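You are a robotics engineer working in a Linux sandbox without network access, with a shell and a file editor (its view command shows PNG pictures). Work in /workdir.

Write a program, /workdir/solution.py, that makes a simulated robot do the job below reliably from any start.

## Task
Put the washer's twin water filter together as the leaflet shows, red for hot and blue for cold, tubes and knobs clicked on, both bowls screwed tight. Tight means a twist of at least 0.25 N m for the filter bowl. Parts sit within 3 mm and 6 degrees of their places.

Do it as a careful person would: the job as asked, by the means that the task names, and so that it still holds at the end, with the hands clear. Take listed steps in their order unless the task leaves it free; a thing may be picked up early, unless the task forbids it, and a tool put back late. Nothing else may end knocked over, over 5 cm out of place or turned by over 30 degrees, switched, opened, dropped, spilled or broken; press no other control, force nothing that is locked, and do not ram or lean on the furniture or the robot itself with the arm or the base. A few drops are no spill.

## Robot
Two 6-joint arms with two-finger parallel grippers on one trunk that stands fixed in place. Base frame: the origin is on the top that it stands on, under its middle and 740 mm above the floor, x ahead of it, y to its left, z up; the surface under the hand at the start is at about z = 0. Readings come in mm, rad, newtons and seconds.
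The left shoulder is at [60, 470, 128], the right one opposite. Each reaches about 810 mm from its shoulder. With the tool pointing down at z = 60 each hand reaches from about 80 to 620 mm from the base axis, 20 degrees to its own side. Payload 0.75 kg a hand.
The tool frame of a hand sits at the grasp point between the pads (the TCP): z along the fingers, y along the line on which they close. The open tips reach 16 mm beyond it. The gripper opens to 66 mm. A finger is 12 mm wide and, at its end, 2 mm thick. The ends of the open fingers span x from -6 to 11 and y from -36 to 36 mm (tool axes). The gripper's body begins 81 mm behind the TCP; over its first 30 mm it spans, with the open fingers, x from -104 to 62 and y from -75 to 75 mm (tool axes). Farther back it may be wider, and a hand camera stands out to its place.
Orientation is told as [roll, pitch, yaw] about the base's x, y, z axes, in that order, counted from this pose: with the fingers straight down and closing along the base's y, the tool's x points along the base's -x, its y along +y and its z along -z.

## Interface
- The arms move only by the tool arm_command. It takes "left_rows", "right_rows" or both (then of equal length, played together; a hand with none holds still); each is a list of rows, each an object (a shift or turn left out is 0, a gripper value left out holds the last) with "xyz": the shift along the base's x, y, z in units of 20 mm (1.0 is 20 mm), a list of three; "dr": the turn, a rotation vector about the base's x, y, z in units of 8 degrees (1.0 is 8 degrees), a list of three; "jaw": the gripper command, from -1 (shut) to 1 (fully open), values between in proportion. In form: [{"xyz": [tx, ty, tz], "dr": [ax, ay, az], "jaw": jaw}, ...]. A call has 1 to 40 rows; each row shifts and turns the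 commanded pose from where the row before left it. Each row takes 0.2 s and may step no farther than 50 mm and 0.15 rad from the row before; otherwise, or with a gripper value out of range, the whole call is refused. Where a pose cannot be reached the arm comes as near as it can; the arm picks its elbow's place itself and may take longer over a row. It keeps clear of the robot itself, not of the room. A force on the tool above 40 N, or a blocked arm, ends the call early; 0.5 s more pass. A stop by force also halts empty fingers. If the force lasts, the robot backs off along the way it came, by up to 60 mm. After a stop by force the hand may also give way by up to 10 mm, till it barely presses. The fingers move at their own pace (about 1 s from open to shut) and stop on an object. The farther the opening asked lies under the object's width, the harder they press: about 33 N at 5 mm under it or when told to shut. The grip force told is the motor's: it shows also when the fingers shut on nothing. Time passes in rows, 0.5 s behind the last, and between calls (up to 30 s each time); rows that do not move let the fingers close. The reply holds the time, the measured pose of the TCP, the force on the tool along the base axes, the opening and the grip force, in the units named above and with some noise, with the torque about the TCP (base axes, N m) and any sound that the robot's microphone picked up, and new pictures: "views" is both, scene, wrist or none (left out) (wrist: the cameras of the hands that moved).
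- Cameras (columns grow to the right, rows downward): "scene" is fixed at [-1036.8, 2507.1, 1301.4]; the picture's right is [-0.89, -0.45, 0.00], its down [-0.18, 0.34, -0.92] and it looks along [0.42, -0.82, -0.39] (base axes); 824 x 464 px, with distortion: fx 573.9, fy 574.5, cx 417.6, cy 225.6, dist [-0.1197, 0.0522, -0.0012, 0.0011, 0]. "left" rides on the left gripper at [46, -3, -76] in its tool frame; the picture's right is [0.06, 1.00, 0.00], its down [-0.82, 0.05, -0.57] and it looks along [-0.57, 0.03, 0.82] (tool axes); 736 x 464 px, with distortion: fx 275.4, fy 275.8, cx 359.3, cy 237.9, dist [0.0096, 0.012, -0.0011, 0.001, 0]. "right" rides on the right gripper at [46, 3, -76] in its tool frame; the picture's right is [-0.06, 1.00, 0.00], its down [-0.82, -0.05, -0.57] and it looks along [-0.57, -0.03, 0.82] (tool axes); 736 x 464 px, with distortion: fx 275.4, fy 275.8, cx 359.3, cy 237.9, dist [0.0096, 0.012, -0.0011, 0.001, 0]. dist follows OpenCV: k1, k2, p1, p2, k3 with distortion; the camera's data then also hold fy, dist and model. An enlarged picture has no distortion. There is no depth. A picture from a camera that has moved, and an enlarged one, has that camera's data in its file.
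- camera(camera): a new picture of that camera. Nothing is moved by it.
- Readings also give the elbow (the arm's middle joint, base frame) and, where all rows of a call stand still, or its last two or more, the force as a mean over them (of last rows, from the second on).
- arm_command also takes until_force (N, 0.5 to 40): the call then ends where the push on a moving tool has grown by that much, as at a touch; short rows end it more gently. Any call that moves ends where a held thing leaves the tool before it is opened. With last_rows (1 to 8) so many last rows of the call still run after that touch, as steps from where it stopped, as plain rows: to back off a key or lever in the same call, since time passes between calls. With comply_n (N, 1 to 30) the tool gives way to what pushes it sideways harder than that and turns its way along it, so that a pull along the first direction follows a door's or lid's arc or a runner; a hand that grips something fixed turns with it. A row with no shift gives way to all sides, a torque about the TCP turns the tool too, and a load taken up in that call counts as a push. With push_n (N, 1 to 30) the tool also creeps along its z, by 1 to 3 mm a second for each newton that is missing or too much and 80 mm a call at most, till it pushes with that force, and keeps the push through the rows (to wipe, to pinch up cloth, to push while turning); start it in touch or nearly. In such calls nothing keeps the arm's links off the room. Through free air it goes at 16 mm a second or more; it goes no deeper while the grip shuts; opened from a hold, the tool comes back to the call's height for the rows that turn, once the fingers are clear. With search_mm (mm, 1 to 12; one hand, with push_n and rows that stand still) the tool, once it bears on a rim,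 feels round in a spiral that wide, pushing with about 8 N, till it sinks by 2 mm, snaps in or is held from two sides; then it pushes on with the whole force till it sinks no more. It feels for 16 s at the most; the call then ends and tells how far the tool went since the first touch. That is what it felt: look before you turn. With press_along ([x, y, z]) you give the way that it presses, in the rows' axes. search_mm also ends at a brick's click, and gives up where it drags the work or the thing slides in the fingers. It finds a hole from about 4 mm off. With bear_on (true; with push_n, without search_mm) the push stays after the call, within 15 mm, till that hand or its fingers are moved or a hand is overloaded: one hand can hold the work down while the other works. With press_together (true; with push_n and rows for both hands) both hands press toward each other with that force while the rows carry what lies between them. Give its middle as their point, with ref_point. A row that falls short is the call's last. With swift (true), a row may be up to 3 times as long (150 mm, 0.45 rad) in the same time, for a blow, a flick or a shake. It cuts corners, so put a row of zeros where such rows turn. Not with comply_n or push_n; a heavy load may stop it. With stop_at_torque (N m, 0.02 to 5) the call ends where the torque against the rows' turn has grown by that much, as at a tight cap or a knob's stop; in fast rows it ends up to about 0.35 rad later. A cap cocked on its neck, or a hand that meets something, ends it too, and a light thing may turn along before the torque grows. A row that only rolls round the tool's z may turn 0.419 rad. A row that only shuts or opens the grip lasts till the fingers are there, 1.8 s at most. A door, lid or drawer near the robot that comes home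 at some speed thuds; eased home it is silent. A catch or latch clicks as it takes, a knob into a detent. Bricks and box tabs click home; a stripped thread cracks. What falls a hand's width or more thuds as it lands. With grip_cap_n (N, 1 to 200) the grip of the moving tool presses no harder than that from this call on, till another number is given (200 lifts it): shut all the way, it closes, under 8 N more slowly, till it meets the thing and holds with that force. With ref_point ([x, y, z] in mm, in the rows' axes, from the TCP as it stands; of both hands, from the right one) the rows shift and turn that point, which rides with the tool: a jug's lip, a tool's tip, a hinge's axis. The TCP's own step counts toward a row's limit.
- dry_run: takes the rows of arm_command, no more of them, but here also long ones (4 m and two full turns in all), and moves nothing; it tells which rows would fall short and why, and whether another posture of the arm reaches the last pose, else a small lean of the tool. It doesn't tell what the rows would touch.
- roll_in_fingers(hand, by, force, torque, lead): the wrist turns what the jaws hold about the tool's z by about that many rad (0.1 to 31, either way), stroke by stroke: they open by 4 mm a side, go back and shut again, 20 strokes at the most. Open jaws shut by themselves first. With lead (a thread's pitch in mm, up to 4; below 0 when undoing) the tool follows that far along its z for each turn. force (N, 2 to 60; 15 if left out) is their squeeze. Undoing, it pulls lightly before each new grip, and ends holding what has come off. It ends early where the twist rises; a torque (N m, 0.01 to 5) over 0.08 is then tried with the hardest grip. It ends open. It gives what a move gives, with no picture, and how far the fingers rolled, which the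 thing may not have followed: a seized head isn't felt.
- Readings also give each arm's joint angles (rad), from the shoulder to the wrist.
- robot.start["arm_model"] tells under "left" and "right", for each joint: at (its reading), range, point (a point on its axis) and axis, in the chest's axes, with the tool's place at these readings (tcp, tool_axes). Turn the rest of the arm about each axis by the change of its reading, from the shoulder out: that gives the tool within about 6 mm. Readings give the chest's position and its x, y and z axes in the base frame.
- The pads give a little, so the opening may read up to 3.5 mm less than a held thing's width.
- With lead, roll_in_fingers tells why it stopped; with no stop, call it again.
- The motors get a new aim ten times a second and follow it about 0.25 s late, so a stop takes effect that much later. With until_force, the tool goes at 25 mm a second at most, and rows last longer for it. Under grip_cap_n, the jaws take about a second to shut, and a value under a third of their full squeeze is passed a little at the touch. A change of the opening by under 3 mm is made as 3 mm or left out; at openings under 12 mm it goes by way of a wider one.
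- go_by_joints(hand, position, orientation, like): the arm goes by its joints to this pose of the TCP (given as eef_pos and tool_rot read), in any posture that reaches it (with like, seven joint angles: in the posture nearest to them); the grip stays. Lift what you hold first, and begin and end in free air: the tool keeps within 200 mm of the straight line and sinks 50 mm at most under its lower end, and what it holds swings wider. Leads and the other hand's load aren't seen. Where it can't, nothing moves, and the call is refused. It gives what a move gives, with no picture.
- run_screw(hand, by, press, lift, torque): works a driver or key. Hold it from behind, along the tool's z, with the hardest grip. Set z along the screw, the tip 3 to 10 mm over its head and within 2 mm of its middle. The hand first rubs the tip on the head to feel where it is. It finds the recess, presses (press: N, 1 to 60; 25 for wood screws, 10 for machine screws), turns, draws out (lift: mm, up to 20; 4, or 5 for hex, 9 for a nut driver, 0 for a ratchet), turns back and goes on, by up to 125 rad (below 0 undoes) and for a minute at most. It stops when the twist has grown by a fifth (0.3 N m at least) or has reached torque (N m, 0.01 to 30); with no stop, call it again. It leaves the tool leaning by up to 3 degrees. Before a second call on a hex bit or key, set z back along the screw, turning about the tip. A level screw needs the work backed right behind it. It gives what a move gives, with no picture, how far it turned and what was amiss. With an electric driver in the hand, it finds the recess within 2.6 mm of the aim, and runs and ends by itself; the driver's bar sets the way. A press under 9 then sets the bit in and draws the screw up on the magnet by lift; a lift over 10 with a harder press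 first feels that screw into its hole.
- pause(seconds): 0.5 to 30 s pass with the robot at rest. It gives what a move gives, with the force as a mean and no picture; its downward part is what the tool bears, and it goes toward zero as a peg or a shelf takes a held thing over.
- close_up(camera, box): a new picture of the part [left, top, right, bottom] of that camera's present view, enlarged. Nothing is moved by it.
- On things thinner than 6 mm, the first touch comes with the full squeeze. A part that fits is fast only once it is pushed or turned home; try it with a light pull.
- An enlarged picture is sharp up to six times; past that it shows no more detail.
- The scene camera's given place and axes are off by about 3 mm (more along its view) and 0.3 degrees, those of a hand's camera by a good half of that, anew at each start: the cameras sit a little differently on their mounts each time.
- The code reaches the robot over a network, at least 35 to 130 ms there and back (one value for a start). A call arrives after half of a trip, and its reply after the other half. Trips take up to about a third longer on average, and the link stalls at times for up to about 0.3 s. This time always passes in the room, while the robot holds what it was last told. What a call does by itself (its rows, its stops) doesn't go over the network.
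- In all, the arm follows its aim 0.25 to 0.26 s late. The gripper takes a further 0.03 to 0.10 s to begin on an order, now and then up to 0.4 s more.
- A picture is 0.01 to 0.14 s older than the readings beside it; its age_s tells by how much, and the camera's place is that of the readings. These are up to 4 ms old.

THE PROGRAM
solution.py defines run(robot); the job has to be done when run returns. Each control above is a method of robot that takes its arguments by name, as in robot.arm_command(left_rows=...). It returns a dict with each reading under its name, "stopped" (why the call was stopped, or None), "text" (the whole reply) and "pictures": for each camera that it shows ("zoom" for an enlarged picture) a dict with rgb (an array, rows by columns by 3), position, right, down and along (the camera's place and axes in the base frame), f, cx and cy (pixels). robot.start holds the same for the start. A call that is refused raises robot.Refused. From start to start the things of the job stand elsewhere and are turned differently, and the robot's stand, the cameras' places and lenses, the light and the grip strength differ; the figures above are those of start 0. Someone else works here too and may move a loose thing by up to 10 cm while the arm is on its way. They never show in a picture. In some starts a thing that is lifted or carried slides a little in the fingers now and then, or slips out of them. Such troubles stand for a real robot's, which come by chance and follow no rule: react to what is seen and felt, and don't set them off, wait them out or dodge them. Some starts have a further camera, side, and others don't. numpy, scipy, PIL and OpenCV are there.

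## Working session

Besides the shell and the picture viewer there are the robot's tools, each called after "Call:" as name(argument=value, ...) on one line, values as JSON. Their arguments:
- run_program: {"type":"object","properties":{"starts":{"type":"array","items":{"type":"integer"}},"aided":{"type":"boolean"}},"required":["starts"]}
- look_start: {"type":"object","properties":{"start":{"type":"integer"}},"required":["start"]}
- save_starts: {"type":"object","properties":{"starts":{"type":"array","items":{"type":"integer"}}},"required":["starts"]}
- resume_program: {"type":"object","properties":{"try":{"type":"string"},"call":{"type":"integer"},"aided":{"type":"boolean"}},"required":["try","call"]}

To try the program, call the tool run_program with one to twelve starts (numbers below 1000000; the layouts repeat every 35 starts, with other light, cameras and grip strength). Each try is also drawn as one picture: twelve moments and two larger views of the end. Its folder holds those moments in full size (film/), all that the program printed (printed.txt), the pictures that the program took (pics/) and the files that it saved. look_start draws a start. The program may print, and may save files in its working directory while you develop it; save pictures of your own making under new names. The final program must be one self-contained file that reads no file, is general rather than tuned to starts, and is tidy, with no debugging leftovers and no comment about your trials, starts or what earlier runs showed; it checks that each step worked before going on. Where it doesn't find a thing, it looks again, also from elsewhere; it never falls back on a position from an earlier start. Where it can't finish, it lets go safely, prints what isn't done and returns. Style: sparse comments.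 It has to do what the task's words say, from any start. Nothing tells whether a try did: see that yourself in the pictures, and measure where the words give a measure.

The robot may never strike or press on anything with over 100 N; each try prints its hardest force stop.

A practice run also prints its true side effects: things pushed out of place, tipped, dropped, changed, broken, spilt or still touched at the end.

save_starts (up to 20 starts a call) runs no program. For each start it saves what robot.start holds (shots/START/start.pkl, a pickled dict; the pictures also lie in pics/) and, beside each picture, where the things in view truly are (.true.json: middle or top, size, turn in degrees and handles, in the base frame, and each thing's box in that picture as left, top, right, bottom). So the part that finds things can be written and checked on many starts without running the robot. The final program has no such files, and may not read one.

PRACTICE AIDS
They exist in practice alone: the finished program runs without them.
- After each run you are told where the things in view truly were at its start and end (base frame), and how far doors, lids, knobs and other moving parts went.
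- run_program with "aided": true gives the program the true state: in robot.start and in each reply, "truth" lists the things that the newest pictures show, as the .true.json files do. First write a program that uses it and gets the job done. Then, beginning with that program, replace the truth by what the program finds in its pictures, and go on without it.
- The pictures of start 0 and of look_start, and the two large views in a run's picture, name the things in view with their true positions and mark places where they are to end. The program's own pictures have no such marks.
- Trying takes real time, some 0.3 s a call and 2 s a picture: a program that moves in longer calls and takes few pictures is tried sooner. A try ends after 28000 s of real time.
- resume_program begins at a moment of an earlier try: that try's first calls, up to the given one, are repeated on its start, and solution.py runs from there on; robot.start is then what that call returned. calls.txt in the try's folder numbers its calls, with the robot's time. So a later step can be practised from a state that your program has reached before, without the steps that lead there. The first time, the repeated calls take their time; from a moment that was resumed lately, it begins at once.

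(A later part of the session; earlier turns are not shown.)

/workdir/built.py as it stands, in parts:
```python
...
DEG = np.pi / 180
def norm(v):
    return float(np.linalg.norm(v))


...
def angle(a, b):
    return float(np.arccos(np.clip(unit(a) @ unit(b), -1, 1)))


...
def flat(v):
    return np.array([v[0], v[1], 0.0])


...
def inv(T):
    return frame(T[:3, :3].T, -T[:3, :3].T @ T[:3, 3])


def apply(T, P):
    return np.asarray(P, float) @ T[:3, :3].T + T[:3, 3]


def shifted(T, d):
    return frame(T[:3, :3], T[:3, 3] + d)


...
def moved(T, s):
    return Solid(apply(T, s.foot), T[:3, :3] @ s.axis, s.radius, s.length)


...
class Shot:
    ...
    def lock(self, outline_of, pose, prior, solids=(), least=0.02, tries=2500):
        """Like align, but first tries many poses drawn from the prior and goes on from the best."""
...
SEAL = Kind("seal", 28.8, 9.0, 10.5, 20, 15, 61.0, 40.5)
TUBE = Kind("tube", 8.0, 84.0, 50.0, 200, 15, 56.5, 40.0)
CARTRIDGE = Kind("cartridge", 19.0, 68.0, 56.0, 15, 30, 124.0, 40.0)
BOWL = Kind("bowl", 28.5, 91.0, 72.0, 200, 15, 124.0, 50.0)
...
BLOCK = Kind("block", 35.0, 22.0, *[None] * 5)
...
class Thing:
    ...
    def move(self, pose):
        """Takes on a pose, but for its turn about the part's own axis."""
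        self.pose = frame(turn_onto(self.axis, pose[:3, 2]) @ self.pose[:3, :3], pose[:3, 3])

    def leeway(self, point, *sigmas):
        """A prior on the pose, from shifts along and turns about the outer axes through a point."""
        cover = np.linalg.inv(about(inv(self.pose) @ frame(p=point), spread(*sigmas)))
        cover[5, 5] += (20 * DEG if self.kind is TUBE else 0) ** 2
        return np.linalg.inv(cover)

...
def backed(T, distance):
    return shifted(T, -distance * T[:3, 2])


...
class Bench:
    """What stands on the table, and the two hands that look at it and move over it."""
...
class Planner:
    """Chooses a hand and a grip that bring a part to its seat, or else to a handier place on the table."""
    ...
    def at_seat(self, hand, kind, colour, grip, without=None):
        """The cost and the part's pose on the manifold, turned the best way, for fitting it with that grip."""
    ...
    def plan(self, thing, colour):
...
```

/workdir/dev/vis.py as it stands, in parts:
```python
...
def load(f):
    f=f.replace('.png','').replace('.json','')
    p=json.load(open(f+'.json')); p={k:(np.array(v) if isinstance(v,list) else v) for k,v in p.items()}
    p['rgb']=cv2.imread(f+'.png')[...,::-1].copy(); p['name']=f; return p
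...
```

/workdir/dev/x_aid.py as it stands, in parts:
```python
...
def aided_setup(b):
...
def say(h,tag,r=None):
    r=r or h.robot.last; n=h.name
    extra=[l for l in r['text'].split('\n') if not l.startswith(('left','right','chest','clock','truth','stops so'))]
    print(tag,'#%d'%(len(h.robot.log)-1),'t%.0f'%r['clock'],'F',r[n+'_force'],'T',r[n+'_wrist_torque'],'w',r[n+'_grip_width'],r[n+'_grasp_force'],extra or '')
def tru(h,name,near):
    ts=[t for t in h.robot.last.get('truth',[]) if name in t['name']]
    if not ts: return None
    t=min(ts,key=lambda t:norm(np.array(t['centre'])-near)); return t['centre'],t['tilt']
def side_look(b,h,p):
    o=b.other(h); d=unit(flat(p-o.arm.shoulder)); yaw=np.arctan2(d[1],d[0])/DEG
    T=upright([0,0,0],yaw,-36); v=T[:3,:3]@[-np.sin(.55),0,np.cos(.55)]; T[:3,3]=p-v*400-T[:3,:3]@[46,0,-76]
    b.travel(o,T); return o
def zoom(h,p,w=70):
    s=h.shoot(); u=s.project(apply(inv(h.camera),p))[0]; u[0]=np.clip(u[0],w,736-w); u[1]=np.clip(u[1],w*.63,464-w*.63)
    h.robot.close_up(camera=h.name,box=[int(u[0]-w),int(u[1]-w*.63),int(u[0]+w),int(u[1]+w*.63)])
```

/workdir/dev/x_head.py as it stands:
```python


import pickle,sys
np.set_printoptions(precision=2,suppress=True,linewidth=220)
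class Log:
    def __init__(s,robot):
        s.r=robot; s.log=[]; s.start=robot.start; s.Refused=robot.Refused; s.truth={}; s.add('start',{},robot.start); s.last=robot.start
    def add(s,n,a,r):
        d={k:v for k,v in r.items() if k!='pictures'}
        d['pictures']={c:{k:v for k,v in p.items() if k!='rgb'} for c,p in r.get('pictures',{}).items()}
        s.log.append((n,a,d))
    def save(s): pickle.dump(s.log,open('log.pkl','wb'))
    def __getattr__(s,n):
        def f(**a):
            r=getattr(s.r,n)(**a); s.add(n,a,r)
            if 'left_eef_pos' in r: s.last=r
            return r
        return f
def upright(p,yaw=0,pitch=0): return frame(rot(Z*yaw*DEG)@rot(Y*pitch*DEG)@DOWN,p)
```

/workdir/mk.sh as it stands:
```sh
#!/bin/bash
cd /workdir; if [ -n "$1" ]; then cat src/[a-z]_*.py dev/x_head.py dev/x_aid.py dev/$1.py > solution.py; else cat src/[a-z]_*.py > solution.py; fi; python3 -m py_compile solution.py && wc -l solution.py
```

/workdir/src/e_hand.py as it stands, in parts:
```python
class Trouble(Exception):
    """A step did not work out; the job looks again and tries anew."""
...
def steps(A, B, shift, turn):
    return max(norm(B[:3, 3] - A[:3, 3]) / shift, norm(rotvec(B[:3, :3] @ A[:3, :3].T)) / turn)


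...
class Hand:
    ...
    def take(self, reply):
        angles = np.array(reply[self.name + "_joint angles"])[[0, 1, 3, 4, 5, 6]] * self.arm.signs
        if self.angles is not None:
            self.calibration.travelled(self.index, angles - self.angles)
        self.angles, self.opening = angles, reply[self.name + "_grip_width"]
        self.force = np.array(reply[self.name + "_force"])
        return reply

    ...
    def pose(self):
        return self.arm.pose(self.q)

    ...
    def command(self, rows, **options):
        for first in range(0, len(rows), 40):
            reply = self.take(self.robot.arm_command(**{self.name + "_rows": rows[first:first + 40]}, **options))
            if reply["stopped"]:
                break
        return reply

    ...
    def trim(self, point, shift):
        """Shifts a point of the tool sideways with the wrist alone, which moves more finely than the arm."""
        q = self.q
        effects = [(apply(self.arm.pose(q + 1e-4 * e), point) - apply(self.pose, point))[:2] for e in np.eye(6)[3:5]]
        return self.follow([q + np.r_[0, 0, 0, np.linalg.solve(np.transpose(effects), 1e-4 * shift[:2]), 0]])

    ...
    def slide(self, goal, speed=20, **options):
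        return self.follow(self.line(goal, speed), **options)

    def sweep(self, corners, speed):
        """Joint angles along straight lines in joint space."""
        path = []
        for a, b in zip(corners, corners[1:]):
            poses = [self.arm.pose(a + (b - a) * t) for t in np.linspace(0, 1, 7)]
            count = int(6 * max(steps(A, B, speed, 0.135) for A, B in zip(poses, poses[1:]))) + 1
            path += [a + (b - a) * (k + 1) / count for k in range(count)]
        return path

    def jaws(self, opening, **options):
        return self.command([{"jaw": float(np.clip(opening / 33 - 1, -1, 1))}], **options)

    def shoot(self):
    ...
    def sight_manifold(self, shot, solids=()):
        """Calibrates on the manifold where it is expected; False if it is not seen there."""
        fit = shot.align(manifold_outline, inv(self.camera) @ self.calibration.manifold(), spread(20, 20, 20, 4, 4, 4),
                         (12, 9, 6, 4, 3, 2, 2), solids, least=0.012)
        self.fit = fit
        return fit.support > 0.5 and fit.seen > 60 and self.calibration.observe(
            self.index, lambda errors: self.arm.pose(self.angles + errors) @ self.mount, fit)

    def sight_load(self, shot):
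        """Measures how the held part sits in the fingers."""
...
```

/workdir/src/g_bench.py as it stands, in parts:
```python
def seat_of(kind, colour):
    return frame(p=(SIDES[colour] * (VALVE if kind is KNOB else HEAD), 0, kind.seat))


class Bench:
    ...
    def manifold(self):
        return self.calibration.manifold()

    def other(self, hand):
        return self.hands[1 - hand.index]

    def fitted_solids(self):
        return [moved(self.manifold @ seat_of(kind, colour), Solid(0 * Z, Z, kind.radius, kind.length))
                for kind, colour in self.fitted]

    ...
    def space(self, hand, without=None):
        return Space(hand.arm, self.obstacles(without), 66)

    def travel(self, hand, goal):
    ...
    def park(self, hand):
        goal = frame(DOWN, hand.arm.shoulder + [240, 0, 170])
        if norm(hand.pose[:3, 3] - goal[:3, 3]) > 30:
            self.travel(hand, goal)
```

```bash
cd /workdir; cat > src/k_job.py <<'E'


class Handling:
    """Taking parts up, setting them down and fitting them."""

    def __init__(self, bench, planner):
        self.bench, self.planner = bench, planner

    def pick(self, plan):
        bench, hand, thing = self.bench, plan.hand, plan.thing
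        bench.park(bench.other(hand))
        bench.travel(hand, backed(thing.pose @ plan.grip, 75))
        bench.sight(hand, hand.shoot(), thing)
        hand.slide(backed(thing.pose @ plan.grip, 30))
        for _ in range(3):
            if not bench.sight(hand, hand.shoot(), thing):
                raise Trouble(f"the {thing} is not where it was")
            miss = (inv(thing.pose @ plan.grip) @ hand.pose)[:2, 3]
            if norm(miss) < 3:
                break
            hand.slide(backed(thing.pose @ plan.grip, 30), 8)
        if thing.kind is SEAL:
            hand.jaws(26)
        hand.slide(backed(thing.pose @ plan.grip, 10), 10)
        hand.slide(thing.pose @ plan.grip, 5)
        hand.jaws(0, grip_cap_n=thing.kind.squeeze)
        bench.loose.remove(thing)
        thing.pose, hand.load = inv(plan.grip), thing
        hand.slide(shifted(hand.pose, 45 * Z), 10)
        if not hand.sight_load(hand.shoot()):
            raise Trouble(f"the {thing} is not in the fingers")

    def let_go(self, hand):
        thing, hand.load = hand.load, None
        thing.pose = hand.pose @ thing.pose
        hand.jaws(14 if thing.kind is SEAL else 66, grip_cap_n=200)
        return thing

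    def set_down(self, hand, place):
        bench, thing = self.bench, hand.load
        bench.travel(hand, shifted(place @ inv(thing.pose), 45 * Z))
        hand.sight_load(hand.shoot())
        hand.slide(shifted(place @ inv(thing.pose), 8 * Z), 10)
        hand.press(3, 8)
        bench.loose.append(self.let_go(hand))
        hand.slide(backed(hand.pose, 30), 10)
        hand.jaws(66)
        bench.sight(hand, hand.shoot(), thing)
        hand.slide(backed(hand.pose, 45))

    def over(self, hand, seat, height):
        """The tool's pose that puts the held part's foot at that height over its seat."""
        return self.bench.manifold @ shifted(seat, Z * (height - seat[2, 3])) @ inv(hand.load.pose)

    def foot(self, hand, seat):
        """Looks where the held part's foot is: its shift from the seat's axis and its height."""
        shot = hand.shoot()
        if not hand.sight_load(shot):
            raise Trouble(f"the {hand.load} has slipped")
        solids = [moved(inv(hand.mount), hand.load.solid)]
        solids += [moved(inv(hand.camera), solid) for solid in self.bench.fitted_solids()]
        if not hand.sight_manifold(shot, solids):
            raise Trouble("the manifold is not where it was")
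        return (hand.pose @ hand.load.pose)[:3, 3] - flat(apply(self.bench.manifold, seat[:3, 3]))

    def line_up(self, hand, seat, height, within):
        hand.slide(self.over(hand, seat, height), 5)
        for _ in range(6):
            foot = self.foot(hand, seat)
            if norm(foot[:2]) < within and abs(foot[2] - height) < 2.5:
                break
            if norm(foot[:2]) > 3 or abs(foot[2] - height) > 2.5:
                hand.slide(self.over(hand, seat, height), 5)
            else:
                hand.trim(hand.load.pose[:3, 3], -foot)
        return foot

    def bring(self, hand, colour):
        kind = hand.load.kind
        seat = self.planner.at_seat(hand, kind, colour, inv(hand.load.pose))[1]
        if seat is None:
            raise Trouble("no room at the seat")
        self.bench.travel(hand, self.over(hand, seat, kind.entry + 18))
        self.foot(hand, seat)
        return seat
E
python3 - <<'E'
import re
p='/workdir/src/e_hand.py'; s=open(p).read()
s=s.replace('''    def sweep(self, corners, speed):
        """Joint angles along straight lines in joint space."""
        path = []
        for a, b in zip(corners, corners[1:]):
            poses = [self.arm.pose(a + (b - a) * t) for t in np.linspace(0, 1, 7)]
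            count = int(6 * max(steps(A, B, speed, 0.135) for A, B in zip(poses, poses[1:]))) + 1
            path += [a + (b - a) * (k + 1) / count for k in range(count)]
        return path
''','''    def press(self, force, rows, **options):
        """Creeps straight down till the tool pushes with that force."""
        down = self.arm.pose(self.angles)[:3, :3] @ -self.pose[2, :3]
        reply = self.command([{"xyz": [0, 0, 0]}] * rows, push_n=force, press_along=list(down), **options)
        self.way, self.lead = np.zeros(6), np.zeros(6)
        return reply
''')
open(p,'w').write(s)
p='/workdir/src/g_bench.py'; s=open(p).read()
s+='''
    def sight(self, hand, shot, thing):
        """Measures a loose thing's place anew; False if it is not seen there."""
        to_camera = inv(hand.camera)
        solids = [moved(to_camera, other.solid) for other in self.loose if other is not thing and other.kind is not BLOCK]
        prior = thing.leeway(thing.centre, 5, 5, 4, 1.5, 1.5, 5)
        fit = shot.lock(thing.outline, to_camera @ thing.pose, prior, solids)
        self.fit = fit
        if fit.support > 0.6:
            thing.move(hand.camera @ fit.pose)
        return fit.support > 0.6
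'''
open(p,'w').write(s)
E
cat >> dev/x_aid.py <<'E'
def trace(cls,name,after):
    f=getattr(cls,name)
    def g(s,*a,**k):
        try: r=f(s,*a,**k)
        except Trouble as e: print('!!',name,e); raise
        after(s,r,*a); return r
    setattr(cls,name,g)
def no(h): return '#%d'%(len(h.robot.log)-1)
def rel(b,h):
    """true centre of the load relative to the true manifold"""
    t=tru(h,h.load.kind.name,apply(h.pose,h.load.centre)); return t
trace(Bench,'sight',lambda b,r,h,shot,th:print(' sight',no(h),th,'%.2f/%d'%(b.fit.support,b.fit.seen),th.centre,tru(h,th.kind.name,th.centre)))
trace(Hand,'sight_load',lambda h,r,shot:print(' load',no(h),'%.2f/%d'%(h.lfit.support,h.lfit.seen),h.load.centre,h.load.axis,'w',h.opening))
trace(Handling,'foot',lambda s,r,h,seat:print('  foot',r,'m %.2f/%d chi %.0f'%(h.fit.support,h.fit.seen,h.calibration.chi),apply(h.pose,h.load.centre),rel(s.bench,h)))
trace(Hand,'press',lambda h,r,*a:say(h,'press %.1f'%h.pose[2,3],r))
E
cat > dev/e8.py <<'E'
def go(rb,b):
    aided_setup(b); P=Planner(b); H=Handling(b,P); colour='red' if rb.start['truth'] else ''
    seatp=(b.manifold@seat_of(TUBE,colour))[:3,3]
    for k in(SEAL,TUBE,CARTRIDGE,BOWL):
        th=min((t for t in b.loose if t.kind is k and t.colour in(None,colour)),key=lambda t:norm(t.centre-seatp))
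        while 1:
            p=P.plan(th,colour); h=p.hand; print('PLAN',th,h.name,round(angle(p.grip[:3,2],-Z)/DEG),None if p.place is None else p.place[:3,3],no(h)); H.pick(p)
            if p.place is None: break
            H.set_down(h,p.place)
        seat=H.bring(h,colour); o=b.other(h)
        if k is SEAL:
            H.line_up(h,seat,63,.7); h.slide(H.over(h,seat,57),2)
        elif k is TUBE:
            H.line_up(h,seat,59,.7); h.slide(H.over(h,seat,52),2); h.press(12,10,search_mm=4)
        elif k is CARTRIDGE:
            H.line_up(h,seat,127,.7); h.slide(H.over(h,seat,116),2); say(h,'in'); H.foot(h,seat); H.line_up(h,seat,65,.7); h.slide(H.over(h,seat,55),2); say(h,'in'); H.foot(h,seat); h.slide(H.over(h,seat,44),4); h.press(3,6); H.foot(h,seat)
        else:
            side_look(b,h,seatp+Z*70)
            H.line_up(h,seat,113,2); H.line_up(h,seat,66,.7); zoom(o,seatp+Z*30); print('BOWL READY',no(h)); h.press(4,10); H.foot(h,seat); zoom(o,seatp+Z*30)
            for i in range(2):
                r=h.take(rb.roll_in_fingers(hand=h.name,by=12,force=20,torque=.4,lead=3)); say(h,'roll',r); print(h.pose[:3,3]); zoom(o,seatp+Z*30); h.shoot(); print(tru(h,'bowl',seatp+Z*50))
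        H.let_go(h); h.slide(shifted(h.pose,Z*60)); h.jaws(66); b.fitted.append((k,colour)); h.shoot(); print('after',tru(h,k.name,seatp+Z*30),seatp)
E
./mk.sh e8
```

```text
1198 solution.py
```

Call:
run_program(starts=[1,14], aided=true)

```text
start 1: the program crashed; ended at 0 s after 0 calls; force stops 0; side effects: none; picture: runs/014_start1/film.png
truly, at the start (base frame, mm): filter manifold middle [239.0, 25.0, 31.0], turned -88.0 degrees; bowl seal middle [205.0, 392.0, 5.0], turned -7.0 degrees; red cartridge middle [254.0, -238.0, 34.0], turned -44.0 degrees; bowl seal middle [517.0, -305.0, 5.0], turned 154.0 degrees; blue cartridge middle [384.0, 197.0, 34.0], turned -4.0 degrees; strainer tube middle [261.0, 280.0, 42.0], turned -57.0 degrees; filter bowl middle [416.0, 361.0, 28.0], turned -149.0 degrees; red valve knob middle [407.0, 254.0, 11.0], turned 82.0 degrees; strainer tube middle [426.0, -184.0, 42.0], turned -122.0 degrees; filter bowl middle [454.0, -47.0, 28.0], turned -120.0 degrees; blue valve knob middle [390.0, -294.0, 11.0], turned 115.0 degrees; holder block middle [426.0, -184.0, 11.0], turned -122.0 degrees; holder block middle [261.0, 280.0, 11.0], turned -57.0 degrees; leaflet middle [640.0, 34.0, 133.0], turned -92.0 degrees
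truly, at the end (base frame, mm): filter manifold middle [239.0, 25.0, 31.0], turned -88.0 degrees; bowl seal middle [205.0, 392.0, 5.0], turned -7.0 degrees; red cartridge middle [254.0, -238.0, 34.0], turned -44.0 degrees; bowl seal middle [517.0, -305.0, 5.0], turned 154.0 degrees; blue cartridge middle [384.0, 197.0, 34.0], turned -4.0 degrees; strainer tube middle [261.0, 280.0, 42.0], turned -57.0 degrees; filter bowl middle [416.0, 361.0, 28.0], turned -149.0 degrees; red valve knob middle [407.0, 254.0, 11.0], turned 82.0 degrees; strainer tube middle [426.0, -184.0, 42.0], turned -122.0 degrees; filter bowl middle [454.0, -47.0, 28.0], turned -120.0 degrees; blue valve knob middle [390.0, -294.0, 11.0], turned 115.0 degrees; holder block middle [426.0, -184.0, 11.0], turned -122.0 degrees; holder block middle [261.0, 280.0, 11.0], turned -57.0 degrees; leaflet middle [640.0, 34.0, 133.0], turned -92.0 degrees
Traceback (most recent call last):
KeyError: 'run'

start 14: the program crashed; ended at 0 s after 0 calls; force stops 0; side effects: none; picture: runs/014_start14/film.png
truly, at the start (base frame, mm): filter manifold middle [194.0, 41.0, 31.0], turned -64.0 degrees; bowl seal middle [539.0, 319.0, 5.0], turned -13.0 degrees; red cartridge middle [325.0, -242.0, 34.0], turned -95.0 degrees; bowl seal middle [169.0, -354.0, 5.0], turned 81.0 degrees; blue cartridge middle [154.0, 351.0, 34.0], turned 160.0 degrees; strainer tube middle [289.0, 279.0, 42.0], turned -52.0 degrees; filter bowl middle [408.0, 176.0, 28.0], turned 129.0 degrees; red valve knob middle [447.0, 415.0, 11.0], turned 57.0 degrees; strainer tube middle [340.0, -341.0, 42.0], turned -129.0 degrees; filter bowl middle [406.0, -102.0, 28.0], turned -66.0 degrees; blue valve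 knob middle [110.0, -179.0, 11.0], turned 87.0 degrees; holder block middle [340.0, -341.0, 11.0], turned -129.0 degrees; holder block middle [289.0, 279.0, 11.0], turned -52.0 degrees; leaflet middle [640.0, -1.0, 133.0], turned -86.0 degrees
truly, at the end (base frame, mm): filter manifold middle [194.0, 41.0, 31.0], turned -64.0 degrees; bowl seal middle [539.0, 319.0, 5.0], turned -13.0 degrees; red cartridge middle [325.0, -242.0, 34.0], turned -95.0 degrees; bowl seal middle [169.0, -354.0, 5.0], turned 81.0 degrees; blue cartridge middle [154.0, 351.0, 34.0], turned 160.0 degrees; strainer tube middle [289.0, 279.0, 42.0], turned -52.0 degrees; filter bowl middle [408.0, 176.0, 28.0], turned 129.0 degrees; red valve knob middle [447.0, 415.0, 11.0], turned 57.0 degrees; strainer tube middle [340.0, -341.0, 42.0], turned -129.0 degrees; filter bowl middle [406.0, -102.0, 28.0], turned -66.0 degrees; blue valve knob middle [110.0, -179.0, 11.0], turned 87.0 degrees; holder block middle [340.0, -341.0, 11.0], turned -129.0 degrees; holder block middle [289.0, 279.0, 11.0], turned -52.0 degrees; leaflet middle [640.0, -1.0, 133.0], turned -86.0 degrees
Traceback (most recent call last):
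KeyError: 'run'
```

```bash
cd /workdir; cat >> dev/x_aid.py <<'E'
def run(robot):
    rb=Log(robot); b=Bench(rb)
    try: go(rb,b)
    except Trouble as e: print('TROUBLE',e)
    finally: rb.save()
E
./mk.sh e8
```

```text
1203 solution.py
```

Call:
run_program(starts=[1,14], aided=true)

```text
start 1: the program ran to its end; ended at 192 s after 118 calls; force stops 0; side effects: none; picture: runs/015_start1/film.png
truly, at the start (base frame, mm): filter manifold middle [239.0, 25.0, 31.0], turned -88.0 degrees; bowl seal middle [205.0, 392.0, 5.0], turned -7.0 degrees; red cartridge middle [254.0, -238.0, 34.0], turned -44.0 degrees; bowl seal middle [517.0, -305.0, 5.0], turned 154.0 degrees; blue cartridge middle [384.0, 197.0, 34.0], turned -4.0 degrees; strainer tube middle [261.0, 280.0, 42.0], turned -57.0 degrees; filter bowl middle [416.0, 361.0, 28.0], turned -149.0 degrees; red valve knob middle [407.0, 254.0, 11.0], turned 82.0 degrees; strainer tube middle [426.0, -184.0, 42.0], turned -122.0 degrees; filter bowl middle [454.0, -47.0, 28.0], turned -120.0 degrees; blue valve knob middle [390.0, -294.0, 11.0], turned 115.0 degrees; holder block middle [426.0, -184.0, 11.0], turned -122.0 degrees; holder block middle [261.0, 280.0, 11.0], turned -57.0 degrees; leaflet middle [640.0, 34.0, 133.0], turned -92.0 degrees
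truly, at the end (base frame, mm): filter manifold middle [239.0, 25.0, 31.0], turned -87.0 degrees; bowl seal middle [237.0, 81.0, 57.0], turned -133.0 degrees; red cartridge middle [237.0, 84.0, 87.0], turned -42.0 degrees; bowl seal middle [517.0, -305.0, 5.0], turned 154.0 degrees; blue cartridge middle [384.0, 197.0, 34.0], turned -4.0 degrees; strainer tube middle [237.0, 84.0, 84.0], turned -42.0 degrees; filter bowl middle [416.0, 361.0, 28.0], turned -149.0 degrees; red valve knob middle [407.0, 254.0, 11.0], turned 82.0 degrees; strainer tube middle [426.0, -184.0, 42.0], turned -122.0 degrees; filter bowl middle [454.0, -47.0, 28.0], turned -120.0 degrees; blue valve knob middle [390.0, -294.0, 11.0], turned 115.0 degrees; holder block middle [261.0, 280.0, 11.0], turned -57.0 degrees; holder block middle [426.0, -184.0, 11.0], turned -122.0 degrees; leaflet middle [640.0, 34.0, 133.0], turned -92.0 degrees
161.48] ([235.0, 83.0, 162.0], 5)
 load #88 0.69/90 [ 6.75 -0.02 28.27] [-0.25 -0.   -0.97] w 37.1
  foot [  0.22   0.95 127.47] m 0.87/219 chi 0 [237.5   83.98 161.47] ([235.0, 83.0, 162.0], 5)
 load #90 0.69/90 [ 6.74 -0.03 28.29] [-0.25 -0.   -0.97] w 37.1
  foot [ -1.47  -0.55 127.7 ] m 0.82/231 chi 0 [236.04  82.74 161.7 ] ([234.0, 82.0, 163.0], 5)
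 load #92 0.68/90 [ 6.75 -0.03 28.27] [-0.25 -0.   -0.97] w 37.1
  foot [  1.1   -0.16 127.49] m 0.86/221 chi 1 [238.45  83.18 161.49] ([236.0, 82.0, 163.0], 5)
 load #94 0.69/90 [ 6.74 -0.04 28.27] [-0.25  0.   -0.97] w 37.1
  foot [  1.37   1.07 124.58] m 0.86/220 chi 0 [238.72  84.4  158.58] ([237.0, 83.0, 160.0], 5)
 load #96 0.68/90 [ 6.76 -0.04 28.28] [-0.25 -0.   -0.97] w 37.1
  foot [ -0.62  -1.18 123.92] m 0.87/235 chi 0 [236.99  82.44 157.91] ([235.0, 81.0, 159.0], 6)
in #98 t167 F [4.0, 15.1, 4.1] T [-0.16, 0.0, -0.02] w 37.1 16.6 
 load #99 0.68/90 [ 6.76 -0.06 28.25] [-0.25  0.   -0.97] w 37.1
  foot [ -1.47   1.16 116.07] m 0.89/217 chi 1 [235.75  84.28 150.07] ([234.0, 83.0, 151.0], 5)
 load #101 0.71/89 [ 7.82  0.19 26.69] [-0.23 -0.01 -0.97] w 37.1
  foot [-0.56 -1.35 71.46] m 0.88/229 chi 1 [236.27  80.86 105.45] ([236.0, 81.0, 105.0], 1)
 load #103 0.73/90 [ 5.82 -0.11 28.35] [-0.19 -0.   -0.98] w 37.1
  foot [ 2.18  1.15 61.11] m 0.89/224 chi 1 [238.25  83.65  95.09] ([236.0, 82.0, 96.0], 2)
 load #105 0.68/89 [ 5.25 -0.13 28.47] [-0.16  0.   -0.99] w 37.1
  foot [ 1.8   0.75 64.35] m 0.90/230 chi 1 [238.16  83.16  98.33] ([236.0, 82.0, 99.0], 2)
 load #107 0.67/89 [ 5.07 -0.11 28.52] [-0.15  0.   -0.99] w 37.1
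  foot [ 1.72  0.79 64.4 ] m 0.89/231 chi 1 [238.15  83.23  98.38] ([236.0, 82.0, 100.0], 2)
 load #109 0.69/85 [ 4.6  -0.12 28.56] [-0.12  0.   -0.99] w 37.1
  foot [ 1.32  0.3  64.26] m 0.89/234 chi 4 [237.19  82.19  98.21] ([235.0, 81.0, 99.0], 1)
 load #111 0.69/85 [ 4.58 -0.12 28.57] [-0.12  0.   -0.99] w 37.1
  foot [ 1.39  0.38 63.57] m 0.89/234 chi 5 [237.22  82.25  97.52] ([235.0, 81.0, 99.0], 1)
in #113 t184 F [-3.5, -12.9, 1.6] T [0.04, -0.07, -0.01] w 37.1 16.5 
 load #114 0.68/85 [ 3.69 -0.14 28.73] [-0.07  0.   -1.  ] w 37.1
  foot [ 1.37  1.4  60.11] m 0.87/247 chi 0 [237.03  82.94  94.04] ([235.0, 82.0, 95.0], 1)
press 112.3 #116 t189 F [3.1, 9.2, 12.1] T [-0.26, 0.02, -0.02] w 37.1 16.1 
 load #117 0.67/85 [ 3.96 -0.04 26.68] [-0.1   0.01 -1.  ] w 37.1
  foot [ 1.26  1.44 51.52] m 0.87/244 chi 0 [238.74  84.71  85.52] ([237.0, 84.0, 87.0], 4)
TROUBLE out of reach

start 14: the program ran to its end; ended at 187 s after 121 calls; force stops 0; side effects: wf cartridge red is still touched; picture: runs/015_start14/film.png
truly, at the start (base frame, mm): filter manifold middle [194.0, 41.0, 31.0], turned -64.0 degrees; bowl seal middle [539.0, 319.0, 5.0], turned -13.0 degrees; red cartridge middle [325.0, -242.0, 34.0], turned -95.0 degrees; bowl seal middle [169.0, -354.0, 5.0], turned 81.0 degrees; blue cartridge middle [154.0, 351.0, 34.0], turned 160.0 degrees; strainer tube middle [289.0, 279.0, 42.0], turned -52.0 degrees; filter bowl middle [408.0, 176.0, 28.0], turned 129.0 degrees; red valve knob middle [447.0, 415.0, 11.0], turned 57.0 degrees; strainer tube middle [340.0, -341.0, 42.0], turned -129.0 degrees; filter bowl middle [406.0, -102.0, 28.0], turned -66.0 degrees; blue valve knob middle [110.0, -179.0, 11.0], turned 87.0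 degrees; holder block middle [340.0, -341.0, 11.0], turned -129.0 degrees; holder block middle [289.0, 279.0, 11.0], turned -52.0 degrees; leaflet middle [640.0, -1.0, 133.0], turned -86.0 degrees
truly, at the end (base frame, mm): filter manifold middle [194.0, 41.0, 31.0], turned -64.0 degrees; bowl seal middle [169.0, 93.0, 45.0], turned -38.0 degrees; red cartridge middle [168.0, 92.0, 75.0], turned -94.0 degrees; blue cartridge middle [154.0, 351.0, 34.0], turned 160.0 degrees; strainer tube middle [168.0, 93.0, 83.0], turned -34.0 degrees; filter bowl middle [408.0, 176.0, 28.0], turned 129.0 degrees; red valve knob middle [447.0, 415.0, 11.0], turned 57.0 degrees; strainer tube middle [340.0, -341.0, 42.0], turned -129.0 degrees; filter bowl middle [406.0, -102.0, 28.0], turned -66.0 degrees; blue valve knob middle [110.0, -179.0, 11.0], turned 87.0 degrees; holder block middle [289.0, 279.0, 11.0], turned -52.0 degrees
m 0.88/212 chi 6 [168.69  96.22 170.03] ([168.0, 96.0, 169.0], 3)
 load #93 0.69/88 [ 7.47  0.15 28.  ] [-0.29 -0.   -0.96] w 36.2
  foot [  0.47  -0.59 123.31] m 0.87/232 chi 1 [169.35  92.99 157.3 ] ([169.0, 93.0, 157.0], 3)
 load #95 0.69/88 [ 7.46  0.14 28.03] [-0.29 -0.01 -0.96] w 36.2
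  foot [  1.46   0.41 125.7 ] m 0.88/221 chi 1 [170.1  93.7 159.7] ([169.0, 94.0, 159.0], 2)
 load #97 0.69/88 [ 7.47  0.14 28.02] [-0.29 -0.   -0.96] w 36.2
  foot [ -0.6   -1.17 125.47] m 0.89/238 chi 5 [168.11  92.36 159.47] ([168.0, 92.0, 159.0], 3)
 load #99 0.68/88 [ 7.49  0.14 27.98] [-0.29 -0.   -0.96] w 36.2
  foot [ -0.58  -0.98 126.89] m 0.87/237 chi 9 [168.2   92.48 160.89] ([168.0, 93.0, 160.0], 2)
 load #101 0.68/88 [ 7.47  0.13 28.01] [-0.29 -0.   -0.96] w 36.2
  foot [ -0.35   0.62 127.84] m 0.89/222 chi 3 [168.41  93.83 161.84] ([168.0, 94.0, 161.0], 2)
 load #103 0.68/88 [ 7.47  0.14 28.  ] [-0.29 -0.   -0.96] w 36.2
  foot [  0.04  -1.89 126.22] m 0.86/237 chi 0 [168.72  91.6  160.22] ([168.0, 92.0, 159.0], 2)
in #105 t168 F [0.4, 11.6, 2.6] T [-0.02, 0.0, 0.01] w 36.2 12.5 
 load #106 0.68/88 [ 7.49  0.14 27.96] [-0.29 -0.   -0.96] w 36.2
  foot [ -0.19   1.22 116.05] m 0.87/232 chi 1 [168.37  94.39 150.05] ([168.0, 94.0, 149.0], 2)
 load #108 0.69/89 [ 7.02  0.23 28.07] [-0.26 -0.01 -0.96] w 36.2
  foot [-0.66 -1.06 65.63] m 0.87/268 chi 2 [167.58  91.64  99.62] ([167.0, 91.0, 99.0], 1)
 load #110 0.69/89 [ 7.03  0.23 28.06] [-0.26 -0.01 -0.96] w 36.2
  foot [ 0.22 -1.16 66.04] m 0.87/264 chi 1 [168.36  91.56 100.03] ([168.0, 91.0, 100.0], 0)
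 load #112 0.70/89 [ 7.04  0.2  28.04] [-0.26 -0.   -0.96] w 36.0
  foot [-0.46 -0.76 66.69] m 0.88/267 chi 2 [167.74  91.89 100.68] ([167.0, 92.0, 100.0], 0)
 load #114 0.69/89 [ 7.    0.23 28.08] [-0.26 -0.01 -0.96] w 36.0
  foot [-0.23  1.5  66.5 ] m 0.90/260 chi 0 [167.95  93.83 100.48] ([168.0, 94.0, 100.0], 1)
 load #116 0.69/89 [ 7.    0.21 28.07] [-0.26 -0.01 -0.96] w 36.0
  foot [-0.09  0.11 66.78] m 0.86/267 chi 7 [168.27  92.49 100.77] ([168.0, 92.0, 100.0], 1)
in #117 t182 F [-0.9, -5.2, 4.6] T [-0.04, -0.04, 0.02] w 36.0 12.7 
 load #118 0.67/89 [ 7.01  0.21 28.06] [-0.26 -0.01 -0.96] w 36.0
  foot [-0.15  1.65 61.81] m 0.87/253 chi 1 [168.55  94.57  95.81] ([168.0, 94.0, 95.0], 1)
press 103.6 #120 t186 F [-0.9, -2.6, 5.8] T [-0.04, -0.08, 0.01] w 36.0 12.8 
 load #121 0.33/90 [ 7.01  0.21 28.06] [-0.26 -0.01 -0.96] w 36.0
!! foot the red cartridge has slipped
TROUBLE the red cartridge has slipped
```

```bash
cd /workdir; head -c 6000 runs/015_start1/printed.txt; ls runs/015_start1/pics | tail -40 | tr '\n' ' '
```

```text
PLAN seal left 0 None #22
 sight #24 seal 0.94/178 [210.9  390.11   4.59] ([205.0, 392.0, 5.0], 0)
 sight #26 seal 0.89/158 [211.07 390.06   4.78] ([205.0, 392.0, 5.0], 0)
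 load #32 0.92/99 [ 3.35 26.1  16.45] [ 0.01  0.01 -1.  ] w 4.2
 load #34 0.69/98 [ 3.64 25.43 14.82] [ 0.01  0.02 -1.  ] w 4.2
  foot [-0.45  0.35 73.28] m 0.89/224 chi 2 [236.66  83.22  77.78] ([237.0, 83.0, 76.0], 1)
 load #36 0.62/96 [ 3.91 25.13 13.37] [-0.01  0.02 -1.  ] w 4.2
  foot [ 0.85 -0.3  65.19] m 0.88/210 chi 0 [237.91  82.54  69.68] ([239.0, 83.0, 67.0], 3)
 load #38 0.66/96 [ 3.9  25.03 13.04] [-0.01  0.02 -1.  ] w 4.2
  foot [ 0.76 -0.32 65.3 ] m 0.85/211 chi 1 [237.89  82.58  69.79] ([239.0, 83.0, 67.0], 3)
 load #40 0.66/96 [ 3.9  24.98 12.97] [-0.01  0.02 -1.  ] w 4.2
  foot [ 0.64 -0.25 65.14] m 0.86/209 chi 7 [237.73  82.82  69.64] ([239.0, 83.0, 67.0], 2)
after ([239.0, 80.0, 58.0], 29) [236.98  82.74  40.  ]
PLAN tube left 0 None #45
 sight #47 tube 0.50/120 [261. 280.  42.] ([261.0, 280.0, 42.0], 0)
 sight #49 tube 0.82/120 [265.21 279.28  42.88] ([261.0, 280.0, 42.0], 0)
 sight #51 tube 0.82/114 [265.41 278.14  42.87] ([261.0, 280.0, 42.0], 0)
 load #56 0.99/82 [ 2.16  0.06 17.42] [-0.01 -0.   -1.  ] w 14.2
 load #58 0.98/81 [ 2.52  0.02 18.74] [ 0. -0. -1.] w 14.2
  foot [-1.13  0.48 67.45] m 0.84/295 chi 2 [235.9   83.31 109.45] ([235.0, 83.0, 108.0], 0)
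 load #60 0.94/81 [ 2.33  0.03 19.24] [-0. -0. -1.] w 14.2
  foot [ 0.84  0.63 57.29] m 0.87/272 chi 1 [237.97  83.47  99.28] ([237.0, 83.0, 98.0], 0)
 load #62 0.95/81 [ 2.21  0.05 19.57] [-0. -0. -1.] w 14.2
  foot [ 1.    0.38 56.36] m 0.88/271 chi 0 [238.14  83.24  98.36] ([237.0, 83.0, 98.0], 0)
 load #64 0.96/81 [ 2.14  0.04 19.74] [-0. -0. -1.] w 14.2
  foot [-0.27 -1.05 59.39] m 0.89/280 chi 3 [236.92  82.14 101.39] ([236.0, 82.0, 101.0], 0)
 load #66 0.97/82 [ 2.11  0.04 19.82] [-0. -0. -1.] w 14.2
  foot [ 0.49 -0.17 60.2 ] m 0.89/284 chi 1 [237.53  83.02 102.19] ([237.0, 83.0, 102.0], 0)
press 99.9 #68 t127 F [-3.4, 2.2, 7.6] T [-0.18, -0.06, -0.02] w 14.2 32.8 ['the left tool went since the first touch: [2.8, -1.7, -4.0]']
after ([236.0, 82.0, 83.0], 0) [236.98  82.74  40.  ]
PLAN red cartridge right 15 None #72
 sight #75 red cartridge 0.68/117 [ 254.44 -237.04   35.46] ([254.0, -238.0, 34.0], 0)
 sight #77 red cartridge 0.70/115 [ 255.78 -236.4    33.86] ([254.0, -238.0, 34.0], 0)
 load #82 0.73/90 [ 8.58  0.13 26.71] [-0.28 -0.   -0.96] w 37.1
 load #84 0.68/90 [ 6.78 -0.04 28.2 ] [-0.25  0.   -0.97] w 37.1
  foot [  3.08   1.9  129.43] m 0.83/211 chi 1 [239.17  84.74 163.42] ([237.0, 84.0, 164.0], 3)
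 load #86 0.68/90 [ 6.76 -0.04 28.25] [-0.25  0.   -0.97] w 37.1
  foot [  0.23   0.92 127.48] m 0.88/218 chi 0 [237.47  83.91 161.48] ([235.0, 83.0, 162.0], 5)
 load #88 0.69/90 [ 6.75 -0.02 28.27] [-0.25 -0.   -0.97] w 37.1
  foot [  0.22   0.95 127.47] m 0.87/219 chi 0 [237.5   83.98 161.47] ([235.0, 83.0, 162.0], 5)
 load #90 0.69/90 [ 6.74 -0.03 28.29] [-0.25 -0.   -0.97] w 37.1
  foot [ -1.47  -0.55 127.7 ] m 0.82/231 chi 0 [236.04  82.74 161.7 ] ([234.0, 82.0, 163.0], 5)
 load #92 0.68/90 [ 6.75 -0.03 28.27] [-0.25 -0.   -0.97] w 37.1
  foot [  1.1   -0.16 127.49] m 0.86/221 chi 1 [238.45  83.18 161.49] ([236.0, 82.0, 163.0], 5)
 load #94 0.69/90 [ 6.74 -0.04 28.27] [-0.25  0.   -0.97] w 37.1
  foot [  1.37   1.07 124.58] m 0.86/220 chi 0 [238.72  84.4  158.58] ([237.0, 83.0, 160.0], 5)
 load #96 0.68/90 [ 6.76 -0.04 28.28] [-0.25 -0.   -0.97] w 37.1
  foot [ -0.62  -1.18 123.92] m 0.87/235 chi 0 [236.99  82.44 157.91] ([235.0, 81.0, 159.0], 6)
in #98 t167 F [4.0, 15.1, 4.1] T [-0.16, 0.0, -0.02] w 37.1 16.6 
 load #99 0.68/90 [ 6.76 -0.06 28.25] [-0.25  0.   -0.97] w 37.1
  foot [ -1.47   1.16 116.07] m 0.89/217 chi 1 [235.75  84.28 150.07] ([234.0, 83.0, 151.0], 5)
 load #101 0.71/89 [ 7.82  0.19 26.69] [-0.23 -0.01 -0.97] w 37.1
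  foot [-0.56 -1.35 71.46] m 0.88/229 chi 1 [236.27  80.86 105.45] ([236.0, 81.0, 105.0], 1)
 load #103 0.73/90 [ 5.82 -0.11 28.35] [-0.19 -0.   -0.98] w 37.1
  foot [ 2.18  1.15 61.11] m 0.89/224 chi 1 [238.25  83.65  95.09] ([236.0, 82.0, 96.0], 2)
 load #105 0.68/89 [ 5.25 -0.13 28.47] [-0.16  0.   -0.99] w 37.1
  foot [ 1.8   0.75 64.35] m 0.90/230 chi 1 [238.16  83.16  98.33] ([236.0, 82.0, 99.0], 2)
 load #107 0.67/89 [ 5.07 -0.11 28.52] [-0.15  0.   -0.99] w 37.1
  foot [ 1.72  0.79 64.4 ] m 0.89/231 chi 1 [238.15  83.23  98.38] ([236.0, 82.0, 100.0], 2)
 load #109 0.69/85 [ 4.6  -0.12 28.56] [-0.12  0.   -0.99] w 37.1
  foot [ 1.32  0.3  64.26] m 0.89/234 chi 4 [237.19  82.19  98.21] ([235.0, 81.0, 99.0], 1)
 load #111 0.69/85 [ 4.58 -0.12 28.57] [-0.12  0.   -0.99] w 37.1
  foot [ 1.39  0.38 63.57] m 0.89/234 chi 5 [237.22  82.25  97.52] ([235.0, 81.0, 99.0], 1)
in #113 t184 F [-3.5, -12.9, 1.6] T [0.04, -0.07, -0.01] w 37.1 16.5 
 load #114 0.68/85 [ 3.69 -0.14 28.73] [-0.07  0.   -1.  ] w 37.1
  foot [ 1.37  1.4  60.11] m 0.87/247 chi 0 [237.03  82.94  94.04] ([235.0, 82.0, 95.0], 1)
press 112.3 #116 t189 F [3.1, 9.2, 12.1] T [-0.26, 0.02, -0.02] w 37.1 16.1 
 load #117 0.67/85 [ 3.96 -0.04 26.68] [-0.1   0.01 -1.  ] w 37.1
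  foot [ 1.26  1.44 51.52] m 0.87/244 chi 0 [238.74  84.71  85.52] ([237.0, 84.0, 87.0], 4)
TROUBLE out of reach
090_left.json 090_left.png 094_right.json 094_right.png 096_right.json 096_right.png 102_right.json 102_right.png 105_right.json 105_right.png 107_right.json 107_right.png 109_right.json 109_right.png 111_right.json 111_right.png 113_right.json 113_right.png 116_right.json 116_right.png 118_right.json 118_right.png 121_right.json 121_right.png 124_right.json 124_right.png 126_right.json 126_right.png 128_right.json 128_right.png 130_right.json 130_right.png 132_right.json 132_right.png 135_right.json 135_right.png 138_right.json 138_right.png 141_right.json 141_right.png 
```

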